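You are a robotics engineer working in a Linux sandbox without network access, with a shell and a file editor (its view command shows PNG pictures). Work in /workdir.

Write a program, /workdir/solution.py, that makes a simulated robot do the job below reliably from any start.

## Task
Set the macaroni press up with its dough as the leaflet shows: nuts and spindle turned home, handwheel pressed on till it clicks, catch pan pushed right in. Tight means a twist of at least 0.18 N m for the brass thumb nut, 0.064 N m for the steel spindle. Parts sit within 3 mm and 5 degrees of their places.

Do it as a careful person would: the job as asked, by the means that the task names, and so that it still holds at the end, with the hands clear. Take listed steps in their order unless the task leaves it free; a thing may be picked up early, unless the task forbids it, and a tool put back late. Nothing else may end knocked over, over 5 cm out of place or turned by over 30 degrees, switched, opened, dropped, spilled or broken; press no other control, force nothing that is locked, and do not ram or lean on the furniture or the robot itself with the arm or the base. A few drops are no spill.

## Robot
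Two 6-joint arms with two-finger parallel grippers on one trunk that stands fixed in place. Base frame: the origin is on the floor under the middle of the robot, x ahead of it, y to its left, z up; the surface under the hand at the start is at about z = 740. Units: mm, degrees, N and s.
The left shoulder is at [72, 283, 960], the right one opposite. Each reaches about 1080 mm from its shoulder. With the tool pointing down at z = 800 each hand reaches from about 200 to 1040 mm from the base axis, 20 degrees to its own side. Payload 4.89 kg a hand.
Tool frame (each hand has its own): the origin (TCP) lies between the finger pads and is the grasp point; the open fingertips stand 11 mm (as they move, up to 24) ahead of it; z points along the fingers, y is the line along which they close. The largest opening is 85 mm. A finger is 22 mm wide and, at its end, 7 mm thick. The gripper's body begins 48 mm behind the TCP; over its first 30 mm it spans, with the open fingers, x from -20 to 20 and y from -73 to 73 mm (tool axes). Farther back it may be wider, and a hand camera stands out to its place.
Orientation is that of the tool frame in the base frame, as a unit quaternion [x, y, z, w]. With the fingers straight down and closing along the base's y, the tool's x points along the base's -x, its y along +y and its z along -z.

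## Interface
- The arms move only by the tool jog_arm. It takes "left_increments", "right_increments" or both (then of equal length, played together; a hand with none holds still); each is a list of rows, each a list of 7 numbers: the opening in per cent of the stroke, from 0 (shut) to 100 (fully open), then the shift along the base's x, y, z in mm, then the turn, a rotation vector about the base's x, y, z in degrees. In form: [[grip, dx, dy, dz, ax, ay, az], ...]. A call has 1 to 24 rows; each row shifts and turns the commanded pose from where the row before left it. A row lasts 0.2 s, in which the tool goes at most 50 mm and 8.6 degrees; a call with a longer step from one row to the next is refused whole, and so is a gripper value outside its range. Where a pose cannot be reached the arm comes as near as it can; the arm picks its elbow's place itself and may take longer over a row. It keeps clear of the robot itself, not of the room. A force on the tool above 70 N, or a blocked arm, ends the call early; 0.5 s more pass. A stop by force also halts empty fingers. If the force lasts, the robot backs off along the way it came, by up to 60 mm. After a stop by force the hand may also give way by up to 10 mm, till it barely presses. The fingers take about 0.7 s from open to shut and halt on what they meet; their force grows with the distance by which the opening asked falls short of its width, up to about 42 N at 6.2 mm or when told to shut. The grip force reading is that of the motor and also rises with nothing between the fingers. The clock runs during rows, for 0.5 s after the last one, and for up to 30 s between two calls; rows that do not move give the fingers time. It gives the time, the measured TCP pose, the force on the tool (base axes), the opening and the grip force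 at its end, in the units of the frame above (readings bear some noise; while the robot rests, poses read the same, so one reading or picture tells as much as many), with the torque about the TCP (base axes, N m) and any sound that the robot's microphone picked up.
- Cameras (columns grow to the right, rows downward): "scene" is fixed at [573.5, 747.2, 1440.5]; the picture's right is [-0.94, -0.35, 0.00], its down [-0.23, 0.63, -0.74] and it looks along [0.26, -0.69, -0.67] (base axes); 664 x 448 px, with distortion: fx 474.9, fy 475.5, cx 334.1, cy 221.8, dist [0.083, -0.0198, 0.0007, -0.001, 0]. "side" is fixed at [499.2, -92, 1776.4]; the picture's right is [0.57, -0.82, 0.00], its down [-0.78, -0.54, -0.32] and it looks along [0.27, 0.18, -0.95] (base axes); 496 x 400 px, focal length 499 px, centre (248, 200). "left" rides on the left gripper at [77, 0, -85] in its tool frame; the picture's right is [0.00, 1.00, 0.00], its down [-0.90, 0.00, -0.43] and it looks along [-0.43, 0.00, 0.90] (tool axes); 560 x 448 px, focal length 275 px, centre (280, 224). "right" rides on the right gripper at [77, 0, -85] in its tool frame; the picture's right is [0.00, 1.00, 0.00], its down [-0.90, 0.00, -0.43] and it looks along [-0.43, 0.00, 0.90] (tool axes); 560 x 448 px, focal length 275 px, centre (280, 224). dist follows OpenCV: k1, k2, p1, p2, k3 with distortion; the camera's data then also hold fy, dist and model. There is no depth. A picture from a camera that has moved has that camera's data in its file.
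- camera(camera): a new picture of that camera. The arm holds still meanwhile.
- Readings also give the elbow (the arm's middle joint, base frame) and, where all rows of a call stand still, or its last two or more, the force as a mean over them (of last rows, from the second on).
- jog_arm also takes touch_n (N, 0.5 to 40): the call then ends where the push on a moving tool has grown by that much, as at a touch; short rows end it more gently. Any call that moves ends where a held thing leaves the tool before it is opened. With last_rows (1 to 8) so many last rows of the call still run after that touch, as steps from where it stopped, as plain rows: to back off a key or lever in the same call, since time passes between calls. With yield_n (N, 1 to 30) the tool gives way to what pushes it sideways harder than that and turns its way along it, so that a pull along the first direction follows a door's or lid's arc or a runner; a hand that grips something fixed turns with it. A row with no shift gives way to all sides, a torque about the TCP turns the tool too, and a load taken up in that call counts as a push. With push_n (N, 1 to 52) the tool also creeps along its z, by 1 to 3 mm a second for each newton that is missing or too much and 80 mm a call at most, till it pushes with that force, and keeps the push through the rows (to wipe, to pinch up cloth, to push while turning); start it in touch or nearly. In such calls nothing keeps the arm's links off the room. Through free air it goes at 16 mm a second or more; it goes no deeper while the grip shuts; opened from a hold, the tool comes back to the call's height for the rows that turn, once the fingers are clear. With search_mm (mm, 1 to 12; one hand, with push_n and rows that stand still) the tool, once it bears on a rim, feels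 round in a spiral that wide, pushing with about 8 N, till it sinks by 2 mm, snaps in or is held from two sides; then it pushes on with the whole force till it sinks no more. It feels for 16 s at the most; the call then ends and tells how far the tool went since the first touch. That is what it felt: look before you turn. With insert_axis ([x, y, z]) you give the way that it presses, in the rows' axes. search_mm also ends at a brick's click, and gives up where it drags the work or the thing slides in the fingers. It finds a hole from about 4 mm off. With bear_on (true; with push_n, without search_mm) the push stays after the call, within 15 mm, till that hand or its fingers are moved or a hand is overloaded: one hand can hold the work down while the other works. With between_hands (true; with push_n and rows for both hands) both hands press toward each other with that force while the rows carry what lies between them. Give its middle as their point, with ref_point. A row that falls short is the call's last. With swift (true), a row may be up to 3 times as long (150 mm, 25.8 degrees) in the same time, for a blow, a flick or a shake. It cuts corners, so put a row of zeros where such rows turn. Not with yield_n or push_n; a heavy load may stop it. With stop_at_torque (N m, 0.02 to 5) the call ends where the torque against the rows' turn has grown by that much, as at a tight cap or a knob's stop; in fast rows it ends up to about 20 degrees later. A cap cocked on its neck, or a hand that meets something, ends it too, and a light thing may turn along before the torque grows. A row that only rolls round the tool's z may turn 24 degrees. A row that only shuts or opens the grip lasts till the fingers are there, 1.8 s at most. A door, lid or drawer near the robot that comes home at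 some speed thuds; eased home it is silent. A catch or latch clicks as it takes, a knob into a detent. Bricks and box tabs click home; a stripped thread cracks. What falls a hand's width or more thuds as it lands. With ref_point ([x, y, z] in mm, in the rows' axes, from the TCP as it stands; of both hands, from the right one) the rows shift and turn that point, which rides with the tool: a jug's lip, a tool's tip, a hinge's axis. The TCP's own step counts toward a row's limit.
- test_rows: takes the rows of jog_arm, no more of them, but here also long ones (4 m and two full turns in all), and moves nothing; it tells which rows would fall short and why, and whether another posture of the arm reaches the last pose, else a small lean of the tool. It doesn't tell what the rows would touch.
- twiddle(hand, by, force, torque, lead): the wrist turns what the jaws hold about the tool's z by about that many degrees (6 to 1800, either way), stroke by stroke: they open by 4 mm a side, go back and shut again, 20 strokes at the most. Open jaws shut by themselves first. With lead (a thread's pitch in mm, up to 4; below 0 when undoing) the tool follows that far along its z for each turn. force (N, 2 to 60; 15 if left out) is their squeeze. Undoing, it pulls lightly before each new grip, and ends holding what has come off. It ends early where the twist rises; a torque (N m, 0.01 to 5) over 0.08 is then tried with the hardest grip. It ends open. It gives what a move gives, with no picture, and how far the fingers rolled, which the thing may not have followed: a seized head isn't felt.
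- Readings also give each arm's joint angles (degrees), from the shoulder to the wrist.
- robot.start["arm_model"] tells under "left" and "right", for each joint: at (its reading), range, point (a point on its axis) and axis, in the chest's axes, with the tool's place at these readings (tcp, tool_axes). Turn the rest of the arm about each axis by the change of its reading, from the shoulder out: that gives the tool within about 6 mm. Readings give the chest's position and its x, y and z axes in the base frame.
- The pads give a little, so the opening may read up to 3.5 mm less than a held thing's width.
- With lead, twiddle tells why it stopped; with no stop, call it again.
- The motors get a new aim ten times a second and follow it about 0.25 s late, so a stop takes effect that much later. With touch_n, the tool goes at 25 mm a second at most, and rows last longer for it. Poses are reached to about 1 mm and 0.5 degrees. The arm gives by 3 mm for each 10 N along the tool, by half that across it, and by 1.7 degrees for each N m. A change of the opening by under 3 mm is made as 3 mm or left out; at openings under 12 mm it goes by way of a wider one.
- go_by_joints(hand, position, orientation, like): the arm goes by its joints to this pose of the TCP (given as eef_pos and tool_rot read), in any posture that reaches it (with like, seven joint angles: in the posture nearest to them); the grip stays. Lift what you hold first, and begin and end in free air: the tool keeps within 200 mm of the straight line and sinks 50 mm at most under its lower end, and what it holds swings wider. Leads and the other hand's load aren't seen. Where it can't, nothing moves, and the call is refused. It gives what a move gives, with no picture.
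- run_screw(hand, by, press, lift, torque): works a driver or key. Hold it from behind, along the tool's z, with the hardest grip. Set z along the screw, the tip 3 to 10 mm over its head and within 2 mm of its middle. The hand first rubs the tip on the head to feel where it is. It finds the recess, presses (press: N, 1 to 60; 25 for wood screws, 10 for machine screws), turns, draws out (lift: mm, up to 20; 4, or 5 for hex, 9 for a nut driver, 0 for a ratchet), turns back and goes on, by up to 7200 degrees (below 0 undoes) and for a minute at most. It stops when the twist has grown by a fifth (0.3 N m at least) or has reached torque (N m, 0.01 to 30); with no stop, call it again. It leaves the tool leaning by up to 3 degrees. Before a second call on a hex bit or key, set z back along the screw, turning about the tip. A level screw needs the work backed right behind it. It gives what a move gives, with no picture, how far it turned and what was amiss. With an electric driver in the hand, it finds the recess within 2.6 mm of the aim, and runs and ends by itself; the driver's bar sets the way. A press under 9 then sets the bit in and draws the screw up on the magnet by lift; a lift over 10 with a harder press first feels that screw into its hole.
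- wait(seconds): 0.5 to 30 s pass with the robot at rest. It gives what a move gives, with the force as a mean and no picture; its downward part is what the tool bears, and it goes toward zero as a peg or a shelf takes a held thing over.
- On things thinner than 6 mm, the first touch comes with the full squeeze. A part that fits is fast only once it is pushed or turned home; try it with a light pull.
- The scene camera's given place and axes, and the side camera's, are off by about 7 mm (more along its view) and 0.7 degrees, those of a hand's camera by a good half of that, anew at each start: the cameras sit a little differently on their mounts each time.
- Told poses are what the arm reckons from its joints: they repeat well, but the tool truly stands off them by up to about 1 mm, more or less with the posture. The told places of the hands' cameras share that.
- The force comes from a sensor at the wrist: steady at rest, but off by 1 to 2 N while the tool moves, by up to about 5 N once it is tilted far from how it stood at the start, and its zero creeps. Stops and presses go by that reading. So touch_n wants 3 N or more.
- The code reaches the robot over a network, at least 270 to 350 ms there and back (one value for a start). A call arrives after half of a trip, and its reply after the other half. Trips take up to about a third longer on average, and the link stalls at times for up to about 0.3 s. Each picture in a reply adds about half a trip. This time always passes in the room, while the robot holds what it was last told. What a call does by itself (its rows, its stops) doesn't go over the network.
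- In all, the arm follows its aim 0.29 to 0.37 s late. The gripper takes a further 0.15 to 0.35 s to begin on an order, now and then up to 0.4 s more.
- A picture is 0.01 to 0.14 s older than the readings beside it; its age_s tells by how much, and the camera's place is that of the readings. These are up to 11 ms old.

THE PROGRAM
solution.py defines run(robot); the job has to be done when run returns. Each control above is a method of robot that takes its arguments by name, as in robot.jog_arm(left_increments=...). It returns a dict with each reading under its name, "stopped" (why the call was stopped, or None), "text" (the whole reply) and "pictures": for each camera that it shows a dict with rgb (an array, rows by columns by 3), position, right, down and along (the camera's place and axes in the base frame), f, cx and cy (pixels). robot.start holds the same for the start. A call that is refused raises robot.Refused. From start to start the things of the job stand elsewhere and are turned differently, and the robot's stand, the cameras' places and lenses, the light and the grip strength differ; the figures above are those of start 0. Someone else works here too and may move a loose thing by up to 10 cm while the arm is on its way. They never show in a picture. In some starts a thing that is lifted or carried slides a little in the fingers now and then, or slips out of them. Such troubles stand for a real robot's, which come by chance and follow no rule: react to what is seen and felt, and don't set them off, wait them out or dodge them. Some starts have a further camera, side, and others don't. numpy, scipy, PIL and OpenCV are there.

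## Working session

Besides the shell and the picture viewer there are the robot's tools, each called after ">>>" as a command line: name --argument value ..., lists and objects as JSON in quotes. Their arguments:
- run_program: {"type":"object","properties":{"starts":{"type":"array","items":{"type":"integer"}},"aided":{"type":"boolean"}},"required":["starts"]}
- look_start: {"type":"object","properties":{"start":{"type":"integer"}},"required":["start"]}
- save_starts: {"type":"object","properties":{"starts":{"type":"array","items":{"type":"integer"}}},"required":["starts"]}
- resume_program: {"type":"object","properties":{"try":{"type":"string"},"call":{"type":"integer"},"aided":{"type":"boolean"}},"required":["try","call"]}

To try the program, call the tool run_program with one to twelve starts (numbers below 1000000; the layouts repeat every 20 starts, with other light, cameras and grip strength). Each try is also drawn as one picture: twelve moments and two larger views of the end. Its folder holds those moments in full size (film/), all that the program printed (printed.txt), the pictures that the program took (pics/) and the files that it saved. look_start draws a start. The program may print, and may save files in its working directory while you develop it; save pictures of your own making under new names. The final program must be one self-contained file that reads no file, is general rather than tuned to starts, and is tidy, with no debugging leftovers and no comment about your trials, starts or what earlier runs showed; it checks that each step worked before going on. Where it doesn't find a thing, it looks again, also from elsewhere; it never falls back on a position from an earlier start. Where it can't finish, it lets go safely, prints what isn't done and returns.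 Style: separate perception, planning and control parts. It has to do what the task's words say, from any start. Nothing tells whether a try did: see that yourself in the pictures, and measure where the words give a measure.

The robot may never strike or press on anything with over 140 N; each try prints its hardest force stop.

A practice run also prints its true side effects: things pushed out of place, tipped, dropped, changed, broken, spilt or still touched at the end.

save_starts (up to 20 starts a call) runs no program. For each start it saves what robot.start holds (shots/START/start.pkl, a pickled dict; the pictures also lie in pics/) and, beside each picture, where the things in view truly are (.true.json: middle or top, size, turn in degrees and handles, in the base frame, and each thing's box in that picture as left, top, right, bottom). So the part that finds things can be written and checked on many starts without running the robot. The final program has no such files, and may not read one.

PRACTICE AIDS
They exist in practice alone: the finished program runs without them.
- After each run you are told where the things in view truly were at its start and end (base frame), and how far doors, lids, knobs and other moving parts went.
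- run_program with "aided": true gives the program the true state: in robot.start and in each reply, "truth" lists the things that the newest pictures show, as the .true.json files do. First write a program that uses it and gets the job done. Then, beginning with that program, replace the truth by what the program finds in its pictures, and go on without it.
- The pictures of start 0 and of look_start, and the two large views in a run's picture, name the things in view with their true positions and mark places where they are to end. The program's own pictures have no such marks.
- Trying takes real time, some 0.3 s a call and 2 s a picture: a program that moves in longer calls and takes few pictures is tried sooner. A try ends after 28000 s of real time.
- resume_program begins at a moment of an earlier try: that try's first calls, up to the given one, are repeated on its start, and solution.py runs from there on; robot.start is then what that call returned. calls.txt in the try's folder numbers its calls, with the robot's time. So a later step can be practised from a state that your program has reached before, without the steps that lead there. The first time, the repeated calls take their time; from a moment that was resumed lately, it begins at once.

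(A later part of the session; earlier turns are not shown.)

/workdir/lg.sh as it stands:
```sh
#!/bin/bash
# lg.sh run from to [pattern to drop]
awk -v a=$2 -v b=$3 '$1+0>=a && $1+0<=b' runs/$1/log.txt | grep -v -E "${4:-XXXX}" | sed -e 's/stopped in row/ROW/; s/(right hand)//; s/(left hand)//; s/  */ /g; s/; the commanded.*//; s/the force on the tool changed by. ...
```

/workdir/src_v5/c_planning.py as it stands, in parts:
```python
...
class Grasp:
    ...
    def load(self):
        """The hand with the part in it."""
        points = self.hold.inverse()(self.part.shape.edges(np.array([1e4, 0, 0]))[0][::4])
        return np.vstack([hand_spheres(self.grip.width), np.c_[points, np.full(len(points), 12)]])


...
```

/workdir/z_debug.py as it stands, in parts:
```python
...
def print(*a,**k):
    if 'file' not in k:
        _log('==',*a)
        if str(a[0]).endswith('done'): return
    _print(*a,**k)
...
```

View /workdir/runs/030_start196/film.png

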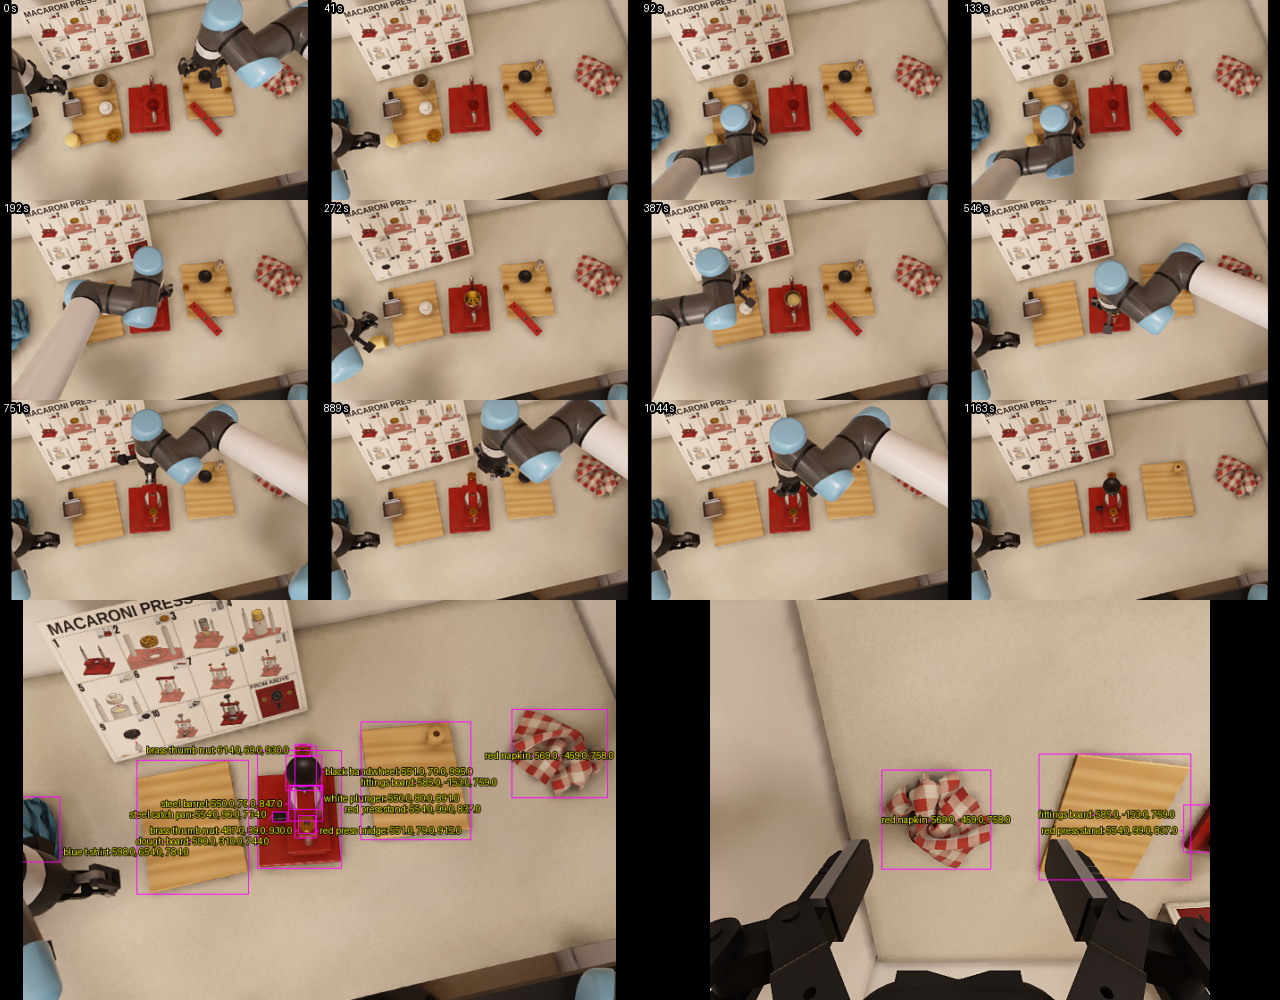

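```bash
cd /workdir && cat src/a_geometry.py
```

```text
"""Sets up the macaroni press as its leaflet shows.

The file has four parts: geometry (shapes of the things and of the hand), perception (model edges
fitted to the hand cameras' pictures), planning (choice of grasps that touch nothing else) and
control (arm moves and the steps of the job). Units: mm, degrees, N; poses are in the base frame.
"""
from copy import copy
from dataclasses import dataclass, field
from functools import cache, cached_property
from itertools import groupby, product

import cv2
import numpy as np
from scipy.spatial.transform import Rotation

# ======================================================================================
# Geometry
# ======================================================================================

TABLE, BOARD = 740.0, 749.0
LEVELS = np.array([TABLE, BOARD, 753.4, 806.2, 922.0])  # where a part may lie: also on the apron, deck or bridge
UP = np.array([0.0, 0.0, 1.0])


def unit(v):
    v = np.asarray(v, float)
    return v / np.maximum(np.linalg.norm(v, axis=-1, keepdims=True), 1e-9)


def turn(vector):
    """Rotation matrix of a rotation vector in degrees."""
    return cv2.Rodrigues(np.radians(np.asarray(vector, float)))[0]


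def turn_between(start, end):
    """Rotation vector, in degrees, that takes one orientation into another."""
    return Rotation.from_matrix(end @ start.T).as_rotvec(degrees=True)


def wrap(angle, period=360.0):
    return (angle + period / 2) % period - period / 2


def pointing_down(yaw=0.0, lean=0.0):
    """Tool orientation. At yaw 0 the camera is on the robot's side; lean > 0 swings the body over it."""
    return turn(UP * yaw) @ turn([0, -lean, 0]) @ np.diag([-1.0, 1.0, -1.0])


@dataclass
class Pose:
    p: np.ndarray
    R: np.ndarray = field(default_factory=lambda: np.eye(3))

    def __post_init__(self):
        self.p = np.array(self.p, float)

    def __call__(self, points):
        return np.asarray(points, float) @ self.R.T + self.p

    def __matmul__(self, other):
        return Pose(self(other.p), self.R @ other.R)

    def inverse(self):
        return Pose(-self.R.T @ self.p, self.R.T)

    def shifted(self, by):
        return Pose(self.p + by, self.R)

    @property
    def axis(self):
        return self.R[:, 2]

    @property
    def yaw(self):
        return np.degrees(np.arctan2(self.R[1, 0], self.R[0, 0]))

    @property
    def tilt(self):
        return np.degrees(np.arccos(np.clip(self.R[2, 2], -1, 1)))


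class Shape:
    """A body of boxes and round pieces along its z axis, with the edges that show in pictures."""

    def __init__(self, spacing=3.0):
        self.spacing = spacing
        self.boxes, self.rounds, self.outlines = [], [], []
        self.points, self.tangents = np.zeros((0, 3)), np.zeros((0, 3))

    def _add(self, points, tangents):
        self.points = np.vstack([self.points, points])
        self.tangents = np.vstack([self.tangents, np.broadcast_to(tangents, points.shape)])
        return self

    def _stations(self, length):
        count = max(2, int(length / self.spacing))
        return ((np.arange(count) + 0.5) / count)[:, None]

    def line(self, start, end):
        start, end = np.array(start, float), np.array(end, float)
        return self._add(start + self._stations(np.linalg.norm(end - start)) * (end - start), unit(end - start))

    def polygon(self, corners, z):
        for start, end in zip(corners, np.roll(corners, -1, axis=0)):
            self.line([*start, z], [*end, z])
        return self

    def rectangle(self, x, y, z):
        return self.polygon([(x[0], y[0]), (x[1], y[0]), (x[1], y[1]), (x[0], y[1])], z)

    def circle(self, radius, z, at=(0, 0)):
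        angle = 2 * np.pi * self._stations(max(2 * np.pi * radius, 12 * self.spacing))[:, 0]
        cos, sin, zero = np.cos(angle), np.sin(angle), 0 * angle
        return self._add(np.c_[at[0] + radius * cos, at[1] + radius * sin, zero + z], np.c_[-sin, cos, zero])

    def box(self, x, y, z):
        self.boxes.append(np.array([x, y, z], float).T)
        return self

    def round(self, radius, z, at=(0, 0), top_radius=None, rims=(1,), outline=True):
        radii = (radius, radius if top_radius is None else top_radius)
        self.rounds.append((np.array(at, float), radii, z))
        if outline:
            self.outlines.append(self.rounds[-1])
        for end in rims:
            self.circle(radii[end], z[end], at)
        return self

    def core(self, radius, z):
        """A round piece that shows no edges: what stands out beyond rounded rims."""
        return self.round(radius, z, rims=(), outline=False)

    def lowest(self, R):
        """Height of the body's lowest point over its origin, in an orientation."""
        down = R[2]
        boxes = [np.minimum(low * down, high * down).sum() for low, high in self.boxes]
        rounds = [np.r_[at, h] @ down - r * np.hypot(*down[:2]) for at, radii, z in self.rounds for r, h in zip(radii, z)]
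        return min(boxes + rounds)

    def distances(self, points):
        """Distances of points from each piece of the body, a row for a piece; below zero inside it."""
        beyond = [np.abs(points - (low + high) / 2) - (high - low) / 2 for low, high in self.boxes]
        beyond += [np.c_[np.linalg.norm(points[:, :2] - at, axis=1) - max(radii),
                         np.abs(points[:, 2] - np.mean(z)) - (z[1] - z[0]) / 2] for at, radii, z in self.rounds]
        return np.array([np.linalg.norm(np.maximum(by, 0), axis=1) + np.minimum(by.max(1), 0) for by in beyond])

    def hides(self, points, eye, margin=-0.3):
        """Which points the body hides from the eye (all in the body's frame)."""
        ray = eye - points
        ray = np.where(np.abs(ray) < 1e-9, 1e-9, ray)
        hidden = np.zeros(len(points), bool)
        for low, high in self.boxes:
            a, b = (low - margin - points) / ray, (high + margin - points) / ray
            hidden |= np.maximum(np.minimum(a, b).max(1), 0) < np.minimum(np.maximum(a, b).min(1), 1)
        for at, radii, z in self.rounds:
            a, b = (z[0] - margin - points[:, 2]) / ray[:, 2], (z[1] + margin - points[:, 2]) / ray[:, 2]
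            enter, leave = np.maximum(np.minimum(a, b), 0), np.minimum(np.maximum(a, b), 1)
            offset, flat = points[:, :2] - at, ray[:, :2]
            nearest = np.clip(-(offset * flat).sum(1) / (flat * flat).sum(1), enter, leave)
            radius = np.interp(points[:, 2] + nearest * ray[:, 2], z, radii)
            hidden |= (enter < leave) & (np.linalg.norm(offset + nearest[:, None] * flat, axis=1) < radius + margin)
        return hidden

    def edges(self, eye):
        """Points and directions of the edges that show from the eye (in the body's frame)."""
        points, tangents = [self.points], [self.tangents]
        for at, radii, z in self.outlines:
            way = eye[:2] - at
            reach = radii[0] + (radii[1] - radii[0]) * (eye[2] - z[0]) / (z[1] - z[0])
            if np.linalg.norm(way) < abs(reach) + 1:
                continue
            for spread in np.arccos(reach / np.linalg.norm(way)) * np.array([-1, 1]):
                angle = np.arctan2(way[1], way[0]) + spread
                low, high = (np.r_[at + r * np.array([np.cos(angle), np.sin(angle)]), h] for r, h in zip(radii, z))
                points.append(low + self._stations(z[1] - z[0]) * (high - low))
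                tangents.append(np.broadcast_to(unit(high - low), points[-1].shape))
        points, tangents = np.vstack(points), np.vstack(tangents)
        seen = ~self.hides(points, eye)
        return points[seen], tangents[seen]


def finger_reach(width):
    """How far the fingertips stand ahead of the TCP at an opening."""
    return np.sqrt(57.09 ** 2 - (width / 2 - 5) ** 2) - 32.54


def finger_hulls(width):
    """Corner sets, in the tool frame, of convex pieces that cover the fingers and their linkage."""
    tip, y = finger_reach(width), width / 2
    pieces = [(11.5, [(y, tip), (y + 8, tip), (y + 15, tip - 38), (y, tip - 38)]),
              (14.5, [(y - 2, tip - 37), (y + 15, tip - 37), (y + 21, tip - 56), (y - 2, tip - 50)]),
              (20.0, [(y - 2, tip - 38), (y + 12, tip - 44), (19, -90), (6, -80)]),
              (14.0, [(y + 8, tip - 44), (y + 21, tip - 52), (0.13 * width + 62, -72), (0.13 * width + 62, -95),
                      (30, -100)])]
    return [np.array([(x * half, side * across, z) for x in (-1, 1) for across, z in corners])
            for half, corners in pieces for side in (-1, 1)]


def hand_spheres(width):
    """Rows of x, y, z and radius, in the tool frame, of balls that cover the hand."""
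    tip, y, knuckle = finger_reach(width), width / 2, 0.13 * width + 48
    finger = [(x, y + 4, tip - back, 4.2) for x in (-7, 0, 7) for back in (4, 12)]
    for x in (-1, 1):
        finger += [(5 * x, y + 6, tip - 22, 6), (4 * x, y + 7.5, tip - 33, 8), (2 * x, y + 9, tip - 47, 13),
                   (6 * x, (y + 7 + knuckle) / 2, -58, 14), (6 * x, knuckle, -72, 14), (6 * x, knuckle, -88, 14)]
    finger += [(0, 20, -68, 20), (0, 18, -100, 36)]
    body = [(0, 0, -115, 40), (0, 0, -140, 42), (0, 0, -170, 48), (80, 0, -100, 22), (55, 0, -112, 18), (-43, 0, -102, 20)]
    return np.vstack([finger, np.multiply(finger, [1, -1, 1, 1]), body])


def pad_edges():
    """Edges of the fully open finger pads, in the tool frame."""
    shape = Shape(2.5)
    for y in (-1, 1):
        shape.line((11, y * 44.3, -25), (11, y * 44.3, 5)).line((11, y * 49.5, -25), (11, y * 49.5, -3))
        shape.line((11, y * 44.8, -27), (11, y * 49, -27)).line((-6, y * 42.8, 10.4), (6, y * 42.8, 10.4))
        shape.line((-10.85, y * 42.8, -25), (-10.85, y * 42.8, 5))
    return shape


POST = 64.0


def stand_shape():
    """Origin on the table under the press's axis, x along the posts, the apron toward -y."""
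    shape = Shape(4)
    for x, y, z in (((-94.4, 94.4), (-99.4, 59.5), (0, 13.4)), ((-82, 82), (-40.1, 40.1), (56, 66.2))):
        shape.box(x, y, z).rectangle(x, y, z[1])
    shape.circle(39.8, 70).circle(27.4, 70).circle(20.4, 66.3)
    for side in (-1, 1):
        shape.box(sorted((side * 50, side * 76)), (-36, 36), (14, 56))
        shape.round(7.8, (66, 168), at=(side * POST, 0)).round(3.95, (168, 194.6), at=(side * POST, 0))
    return shape


def bridge_shape():
    x, y = (-79.9, 79.9), (-14.8, 14.8)
    shape = Shape(3).box(x, y, (0, 14)).rectangle(x, y, 14.2).rectangle(x, y, 0.5).circle(6.2, 14)
    return shape.circle(4.2, 14, (POST, 0)).circle(4.2, 14, (-POST, 0))


def spindle_shape():
    corners = [turn(UP * angle)[:2, 1] * 12 for angle in range(0, 360, 60)]
    shape = Shape(1.5).core(10.5, (61.3, 75.8)).polygon(corners, 75.8).polygon(corners, 61.3)
    for corner in corners:
        shape.line([*corner, 61.3], [*corner, 75.8])
    return shape.round(5, (75.8, 86.7)).round(5, (0, 61.3), rims=())


def pan_shape():
    """Origin under the middle of the tray, the handle toward -y."""
    shape = Shape(2.5).box((-33, 33), (-33, 33), (0, 2.5)).box((-7.8, 7.8), (-69.8, -34.7), (7.8, 17.8))
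    for wall in ((-34.6, -32.5), (32.5, 34.6)):
        shape.box(wall, (-34.6, 34.6), (0, 18.6)).box((-34.6, 34.6), wall, (0, 18.6))
    for side in turned(360, 90):
        for y, z in ((34.7, 18.6), (32.4, 18.7), (28.8, 2.6)):
            shape.line(side @ [5 - y, y, z], side @ [y - 5, y, z])
    for z in (7.8, 17.8):
        shape.line([-7.8, -37, z], [-7.8, -68, z]).line([7.8, -37, z], [7.8, -68, z])
        shape.line([-6, -69.8, z], [6, -69.8, z])
    return shape


def leaflet_shape():
    """The leaning sheet, with the origin on its lower edge below the red panel and z off its face."""
    return Shape(5).box((-364, 56), (0, 328), (-60, 0)).rectangle((-40.5, 40.5), (15, 81), 0).line(
        (-150, 0, 0), (56, 0, 0))


def ring(radius, z, count=8):
    return np.array([turn(UP * 360 * i / count) @ [radius, 0, z] for i in range(count)])


def lattice(xs, ys, zs):
    return np.stack(np.meshgrid(xs, ys, zs, indexing="ij"), -1).reshape(-1, 3).astype(float)


def turned(period, step, base=np.eye(3)):
    return [turn(UP * yaw) @ base for yaw in np.arange(0, period, step)]


def lying(R):
    return abs(R[2, 2]) < 0.6


def tipped(*angles):
    """Orientations of a round part that leans by these angles, to any side."""
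    return [R for angle in angles for R in turned(360, 45 if angle < 30 else 20, turn([0, angle, 0]))]


@dataclass(frozen=True)
class Grip:
    """A place where a part can be taken."""
    middle: tuple  # of the faces that the pads bear on
    width: float
    depth: float  # by which the fingertips pass the middle
    spins: range = range(0, 360, 15)  # the yaws of the tool that fit it

    @property
    def level(self):
        """Height of an upright tool's TCP over the part's origin."""
        return self.middle[2] - self.depth + finger_reach(self.width)


@dataclass(eq=False)
class Part:
    name: str
    shape: Shape
    patches: list  # (colour, points that show it), the most telling first
    rests: list  # the orientations in which it is looked for first
    fallen: list = ()  # and those in which it may lie after a fall
    height: float = 0
    grip: Grip = None  # for putting it in
    other_grips: list = ()  # for standing it upright first
    reversible: bool = False

    @property
    def on_side(self):
        """The orientation in which it lies on level ground with its top toward x."""
        return turn([0, 85.7, 0]) @ turn(UP * 30) if self is SPINDLE else turn([0, 90, 0])

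    def patches_in(self, R):
        """A lying spindle mirrors what is around it, so that only its ribs tell."""
        return RIBS if self is SPINDLE and lying(R) else self.patches


UPRIGHT = [np.eye(3)]
UPSIDE_DOWN = turn([180, 0, 0])
PADS = pad_edges()
SIDE_WALL = Shape().box((0, 1500), (-900, -635), (0, 2000))  # from the stand's y
RIBS = [("ribs", lattice([0], [0], np.arange(3, 60, 5)))]
HOLDER = Part("holder", Shape(2).round(17, (0, 30)).circle(6.3, 30), [("shade", ring(2, 28, 4)), ("wood", ring(12, 30))], UPRIGHT)
STAND = Part("stand", stand_shape(),
             [("red", lattice([-85, -30, 30, 85], [-90, -60, 52], [13])), ("red", lattice([-45, 45], [-30, 30], [66]))],
             turned(360, 6))
LEAFLET = Part("leaflet", leaflet_shape(),
               [("red", lattice([-33, -15, 15, 33], [22, 35, 74], [0])), ("plain", lattice([-48, 48], [8, 48, 72], [0]))],
               turned(360, 8, turn([55, 0, 0])))
DIE = Part("die", Shape(2).round(26.2, (0.2, 15.1), rims=(0, 1)).core(24, (0, 16)), [("brass", ring(21, 8))],
           UPRIGHT + tipped(20), tipped(45, 70, 90), 16,
           Grip((0, 0, 8), 53, 2), [Grip((0, 0, 8), 53, 7), Grip((0, 0, -1.5), 53, 11)])
BARREL = Part("barrel", Shape(2).round(29.7, (1, 75.3), rims=(0, 1)).circle(26.8, 75.3), [("shade", ring(17, 75))],
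              UPRIGHT + tipped(10), tipped(90), 75, Grip((0, 0, 60), 60, 10), [Grip((0, 0, 37), 60, 10)], reversible=True)
DOUGH = Part("dough", Shape(2).round(23.1, (2, 27.5), top_radius=24, rims=(0,))
             .round(24, (27.5, 52.6), top_radius=23.1).core(17, (0, 55)),
             [("dough", np.r_[ring(16, 9, 5), ring(16, 46, 5)])], UPRIGHT + tipped(15) + turned(180, 15, turn([90, 0, 0])),
             [], 55, Grip((0, 0, 41), 47, 8), [Grip((0, 0, 27.5), 48, 8)], reversible=True)
PLUNGER = Part("plunger", Shape(2).round(25.9, (2, 17), rims=(0, 1)).round(11.7, (17, 28.4)).core(21, (0, 17)),
               [("white", np.r_[ring(20, 14), ring(6, 26, 3)])],
               UPRIGHT + tipped(20), tipped(45, 90, 120, 142) + [UPSIDE_DOWN], 29,
               Grip((0, 0, 23), 24, 4.5), [Grip((0, 0, 9.5), 52, 7)])
BRIDGE = Part("bridge", bridge_shape(), [("red", lattice([-74, -45, -20, 20, 45, 74], [-7, 7], [11]))],
              turned(180, 5), [], 14, Grip((0, 0, 7), 30, 4, range(0, 360, 180)))
NUT = Part("nut", Shape(1.5).round(13.6, (6, 16), rims=(0, 1)).round(8, (0, 6), rims=(0,)).circle(3.8, 16).circle(3.8, 0),
           [("brass", ring(9.5, 11))], UPRIGHT + tipped(25, 50), tipped(90, 155) + [UPSIDE_DOWN], 16,
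           Grip((0, 0, 11), 28, 7), [Grip((0, 0, -1.5), 28, 11)])
SPINDLE = Part("spindle", spindle_shape(), [("steel", np.r_[ring(7, 72, 6), [[0, 0, 84]]])],
               turned(60, 15), [R @ turn(UP * 30) for tilt in (60, 72, 85, 97, 110, 122) for R in turned(360, 8, turn([0, tilt, 0]))], 87,
               Grip((0, 0, 68), 21, 9, range(30, 360, 60)),
               [Grip((0, 0, z), width, 4, range(0, 360, 60)) for z, width in ((65, 23), (46, 11), (26, 11))])
HANDWHEEL = Part("handwheel", Shape(2).round(27.6, (17.5, 23.6), rims=(0, 1)).core(22, (20, 26))
                 .round(12, (0, 17.5), rims=(0,)).circle(5, 0),
                 [("black", np.r_[ring(21, 21), ring(8, 21, 3)])],
                 UPRIGHT + tipped(25, 45), tipped(90, 135, 158) + [UPSIDE_DOWN], 26,
                 Grip((0, 0, 20.5), 56, 9.5), [Grip((0, 0, 2), 24, 8)])
PAN = Part("pan", pan_shape(),
           [("black", lattice([-3, 3], [-44, -53, -62], [13])), ("steel", lattice([-18, 0, 18], [-18, 0, 18], [8]))],
           turned(360, 8), turned(360, 8, UPSIDE_DOWN), 20,
           Grip((0, -55, 13), 16, 6, range(90, 360, 180)),
           [Grip((0, -55, 1), 16, 11, range(90, 360, 180)), Grip((0, 0, 12), 69, 7, range(0, 360, 90))])


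@dataclass(frozen=True)
class Thread:
    pitch: float
    torque: float  # N m, to which it is tightened
    snug: float  # N m, from which it is turned in small steps
    step: float  # degrees


@dataclass(eq=False)
class Seat:
    """A part's place in the stand's frame, with two heights over it."""
    part: Part
    pose: Pose
    mouth: float = 0  # where the part would meet a rim if it were out of line
    rest: float = 0  # to where it is lowered
    thread: Thread = None

    @property
    def fast(self):
        """Whether the part is screwed or clicked on, so that it is felt or heard to be home."""
        return self.thread is not None or self.part is HANDWHEEL

    @property
    def hover(self):
        """How far over its rest the part is lined up."""
        return self.mouth - self.rest + 10

    @property
    def leeway(self):
        """How far over its rest a part may stop that has gone in."""
        return max(2.5, 1.5 + (self.mouth - self.rest) / 3)


NUT_THREAD, SPINDLE_THREAD = Thread(1.25, 0.26, 0.12, 3), Thread(4, 0.11, 0.07, 1.5)
SEATS = [  # in the leaflet's order
    Seat(DIE, Pose([0, 0, 66]), 4),
    Seat(BARREL, Pose([0, 0, 70]), 12),
    Seat(DOUGH, Pose([0, 0, 82]), 63, 34),
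    Seat(PLUNGER, Pose([0, 0, 137]), 8),
    Seat(BRIDGE, Pose([0, 0, 168]), 27),
    Seat(NUT, Pose([POST, 0, 182]), 13, 7, NUT_THREAD),
    Seat(NUT, Pose([-POST, 0, 182]), 13, 7, NUT_THREAD),
    Seat(SPINDLE, Pose([0, 0, 166.5]), 15.5, 13.5, SPINDLE_THREAD),
    Seat(HANDWHEEL, Pose([0, 0, 242]), 11, 2)]
PAN_HOME = Seat(PAN, Pose([0, 0, 14]))
```

```bash
cd /workdir && ls; ls shots | head -30; python - <<'E'
import json,glob
f=sorted(glob.glob('shots/0/pics/*side*.true.json')+glob.glob('shots/0/*side*.true.json'))
print(f)
for t in json.load(open(f[0])) if isinstance(json.load(open(f[0])),list) else json.load(open(f[0])).values():
    print(json.dumps(t)[:400])
E
```

```text
__pycache__
build.sh
cal.pkl
cal4_left.npy
cal4_right.npy
calib_off.py
collect.py
common.py
dev.py
ds.py
e1.py
e2.py
e3.py
e4.py
e5.py
e6.py
e7.py
ed.py
explore1.py
explore2.py
explore3.py
explore4.py
explore5.py
explore6.py
explore7.py
explore8.py
lay.py
lg.sh
lib0.py
pics
poses.pkl
poses2.pkl
rp.py
runs
shots
solution.py
src
src_v1
src_v2
src_v3
src_v4
src_v5
start0
t1.py
t10.py
t11.py
t12.py
t13.py
t2.py
t20.py
t21.py
t22.py
t23.py
t24.py
t25.py
t26.py
t27.py
t28.py
t3.py
t30.py
t31.py
t32.py
t4.py
t40.py
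t41.py
t42.py
t43.py
t44.py
t5.py
t50.py
t51.py
t52.py
t53.py
t54.py
t55.py
t56.py
t57.py
t58.py
t59.py
t6.py
t60.py
t7.py
t8.py
t9.py
tools.py
v
x_dough.py
x_dough2.py
x_drop.py
x_step.py
z_debug.py
0
1
10
11
12
13
14
15
16
17
18
19
2
3
4
5
6
7
8
9
['shots/0/pics/000_side.true.json']
0.0
[{"name": "red press stand", "centre": [702.0, 12.0, 837.0], "size": [190.0, 160.0, 195.0], "yaw": -82.0, "tilt": 0, "foot_top_z": [740.0, 935.0], "box": [205, 210, 320, 318]}, {"name": "brass macaroni die", "centre": [622.0, 345.0, 757.0], "size": [53.0, 53.0, 16.0], "yaw": 104.0, "tilt": 0, "foot_top_z": [749.0, 765.0], "box": [101, 193, 127, 218]}, {"name": "steel barrel", "centre": [848.0, 215
```

```bash
cd /workdir && python - <<'E'
import json,glob
d=json.load(open('shots/0/pics/000_side.true.json'))
for t in d['things']:
    print(json.dumps(t)[:300])
E
grep -h -E "pan on stand" runs/030_*/log.txt | cut -c1-100; ./lg.sh 030_start180 960 1030
```

```text
{"name": "red press stand", "centre": [702.0, 12.0, 837.0], "size": [190.0, 160.0, 195.0], "yaw": -82.0, "tilt": 0, "foot_top_z": [740.0, 935.0], "box": [205, 210, 320, 318]}
{"name": "brass macaroni die", "centre": [622.0, 345.0, 757.0], "size": [53.0, 53.0, 16.0], "yaw": 104.0, "tilt": 0, "foot_top_z": [749.0, 765.0], "box": [101, 193, 127, 218]}
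{"name": "steel barrel", "centre": [848.0, 215.0, 786.0], "size": [60.0, 60.0, 75.0], "yaw": -46.0, "tilt": 0, "foot_top_z": [749.0, 824.0], "box": [208, 132, 238, 171]}
{"name": "pasta dough", "centre": [698.0, 353.0, 776.0], "size": [48.0, 48.0, 55.0], "yaw": -169.0, "tilt": 0, "foot_top_z": [749.0, 804.0], "box": [118, 159, 144, 187]}
{"name": "white plunger", "centre": [612.0, 240.0, 761.0], "size": [52.0, 52.0, 29.0], "yaw": 141.0, "tilt": 18, "foot_top_z": [736.0, 786.0], "box": [137, 223, 163, 248]}
{"name": "red press bridge", "centre": [640.0, -209.0, 756.0], "size": [160.0, 30.0, 14.0], "yaw": -88.0, "tilt": 0, "foot_top_z": [749.0, 763.0], "box": [300, 321, 380, 376]}
{"name": "steel catch pan", "centre": [797.0, 312.0, 759.0], "size": [70.0, 105.0, 20.0], "yaw": -90.0, "tilt": 0, "foot_top_z": [749.0, 769.0], "box": [158, 126, 201, 171]}
{"name": "brass thumb nut", "centre": [729.0, -139.0, 757.0], "size": [28.0, 28.0, 16.0], "yaw": -78.0, "tilt": 0, "foot_top_z": [749.0, 765.0], "box": [325, 285, 340, 299]}
{"name": "brass thumb nut", "centre": [739.0, -235.0, 757.0], "size": [28.0, 28.0, 16.0], "yaw": -106.0, "tilt": 0, "foot_top_z": [749.0, 765.0], "box": [369, 308, 384, 323]}
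{"name": "steel spindle", "centre": [811.0, -260.0, 792.0], "size": [21.0, 24.0, 87.0], "yaw": -88.0, "tilt": 0, "foot_top_z": [749.0, 836.0], "box": [405, 282, 421, 294]}
{"name": "black handwheel", "centre": [863.0, -163.0, 757.0], "size": [56.0, 56.0, 26.0], "yaw": 84.0, "tilt": 27, "foot_top_z": [729.0, 785.0], "box": [363, 232, 391, 256]}
{"name": "fittings board", "centre": [730.0, -207.0, 759.0], "size": [190.0, 240.0, 39.0], "yaw": -88.0, "tilt": 0, "foot_top_z": [740.0, 779.0], "box": [290, 239, 429, 380]}
{"name": "dough board", "centre": [740.0, 260.0, 744.0], "size": [190.0, 240.0, 9.0], "yaw": -90.0, "tilt": 0, "foot_top_z": [740.0, 749.0], "box": [121, 124, 245, 253]}
 982.1  pan on stand [  0.5 -55.2  14.7] y-0 t1.6 []
1018.1  pan on stand [ 1.   0.8 13.9] y-2 t0.1 []
 821.5  pan on stand [  0.9 -51.7  14.8] y-0 t1.6 []
 856.7  pan on stand [ 0.1 -0.7 14.7] y1 t0.6 []
 964.9  pan on stand [ -0.3 -51.5  14.5] y0 t2.1 []
1002.3  pan on stand [-1.8  0.4 13.8] y1 t0.7 []
1151.4  pan on stand [  0.3 -66.3  15. ] y0 t1.6 []
1191.0  pan on stand [-1.3 -0.4 14.2] y1 t0.4 []
1108.4  pan on stand [  0.1 -52.4  14.2] y-0 t1.8 []
1144.3  pan on stand [-0.4 -0.4 14.5] y1 t0.6 []
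1294.5  pan on stand [  0.6 -54.   14.9] y-0 t1.7 []
1332.2  pan on stand [-1.3  0.1 14.4] y1 t0.3 []
 865.4  pan on stand [ -0.6 -53.1  14.6] y1 t1.8 []
 902.6  pan on stand [-0.5  1.2 14.2] y1 t0.4 []
 836.3  pan on stand [ -0.6 -51.1  13.5] y-1 t1.6 []
1015.9  pan on stand [  0.1 -51.2  14.1] y-1 t1.7 []
1060.8  pan on stand [ 0.4 -0.8 14.4] y-1 t0.5 []
 921.8  pan on stand [  0.2 -51.9  14.7] y0 t1.8 []
 959.7  pan on stand [-0.2  0.1 14.1] y0 t0.2 []
1120.5  pan on stand [  0.6 -54.5  14.3] y-0 t2.1 []
1158.6  pan on stand [-1.2 -0.2 14.2] y1 t0.3 []
 960.9 jog l n21 {'touch_n': 5.0} p[578.8 -4.3 794.5] roll-38 w15.9/0 ff46.2 F[ 0.3 0.3 -0.1] Mz-0.03 
 962.3 jog l n2 p[578.8 -4.2 794.4] roll-38 w15.9/0 ff45.7 F[ 0.3 0.2 -0.3] Mz-0.02 
 965.6 jog l n11 {'touch_n': 5.0} p[608.6 0.7 795.6] roll-36 w15.9/0 ff45.9 F[-0.7 0.9 -0.4] Mz-0.06 
 967.0 jog l n2 p[608.4 0.6 795.5] roll-36 w15.9/0 ff45.5 F[-0.7 0.9 -0.5] Mz-0.07 
 970.0 jog l n9 {'touch_n': 4} p[608.6 -0.4 785.6] roll-36 w15.9/0 ff45.5 F[-0.1 0.9 0.6] Mz-0.03 ROW 9 : TOUCH
 971.6 jog l n1 p[608.6 -0.4 785.6] roll-36 w35.9/36 ff0.1 F[-0.1 1.1 -0.3] Mz-0.03 
 974.0 jog l n7 p[608.4 -0.5 825.3] roll-36 w35.9/36 ff0.0 F[ 0.2 0.5 -0.4] Mz-0.05 
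 978.1 jog l n15 p[659.7 7.3 999.1] roll-2 w85.3/85 ff0.0 F[-0.1 0.1 -0.8] Mz0.0 
 978.1 look #78 l [-0.1 0.1 -0.3]
 982.1 jog l n12 p[660.6 7.1 999.3] roll-62 w85.3/85 ff0.1 F[ 0.9 -0.4 0.1] Mz-0.03 
 982.1 look #79 l [-0.2 0.5 -0.1]
 982.1 stand [720.9 15.6 739.7] y-82 t0.0 0.80
 982.1 on press pan 0.86 [666.2 7.5 754.4] y-82 t1.6
 982.1 pan on stand [ 0.5 -55.2 14.7] y-0 t1.6 []
 982.1 plan_pan_push 0.13 [632.1 7.5 786.3] y-172 t157.7
 982.1 plan_pan_push 0.13 [633.3 -0.9 786.3] y-172 t157.7
 986.2 jog l n1 p[660.6 7.1 999.3] roll-62 w0.0/0 ff36.4 F[ 0.9 -0.4 0.1] Mz-0.03 
 991.2 jog l n20 p[567.9 -1. 820.8] roll-35 w0.0/0 ff36.5 F[-0.1 0.1 0.6] Mz0.0 
 994.7 jog l n12 {'touch_n': 5.0} p[568. -1.4 786.6] roll-35 w0.0/0 ff35.9 F[0.4 1.1 0.5] Mz-0.06 
 996.1 jog l n2 p[568. -1.4 786.6] roll-35 w0.0/0 ff36.7 F[0.3 1. 0.5] Mz-0.05 
1005.3 jog l n35 {'touch_n': 6} p[633.4 7.9 786.1] roll-31 w0.0/0 ff36.8 F[-1.4 -0.7 0.1] Mz-0.01 ROW 11 : TOUCH
1007.4 jog l n5 p[618.5 7.1 786.2] roll-32 w0.0/0 ff35.9 F[0.4 0.2 0.3] Mz-0.04 
1010.0 jog l n8 p[618.6 6.9 836.5] roll-32 w0.0/0 ff36.4 F[ 0.5 1.4 -0.5] Mz-0.13 
1014.1 jog l n15 p[661.3 7.3 999.5] roll-2 w85.3/85 ff0.0 F[ 0.5 -0.1 -1.3] Mz-0.02 
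1014.1 look #80 l [0.1 0.2 0.2]
1018.1 jog l n12 p[661.6 7.1 999.5] roll-62 w85.3/85 ff0.1 F[ 0.2 -0.4 -1. ] Mz-0.03 
1018.1 look #81 l [-0. 0.4 -0.2]
1018.1 stand [721. 15.3 739.6] y-82 t0.0 0.80
1018.1 on press pan 0.84 [721.9 14.4 753.5] y-84 t0.1
1018.1 pan on stand [ 1. 0.8 13.9] y-2 t0.1 []
1018.1 == pan: done
1024.3 jog l n21 p[ 430.1 420.2 1040. ] roll21 w85.3/85 ff0.0 F[ 0.9 -0.5 -0.3] Mz-0.01 
1024.3 END
```

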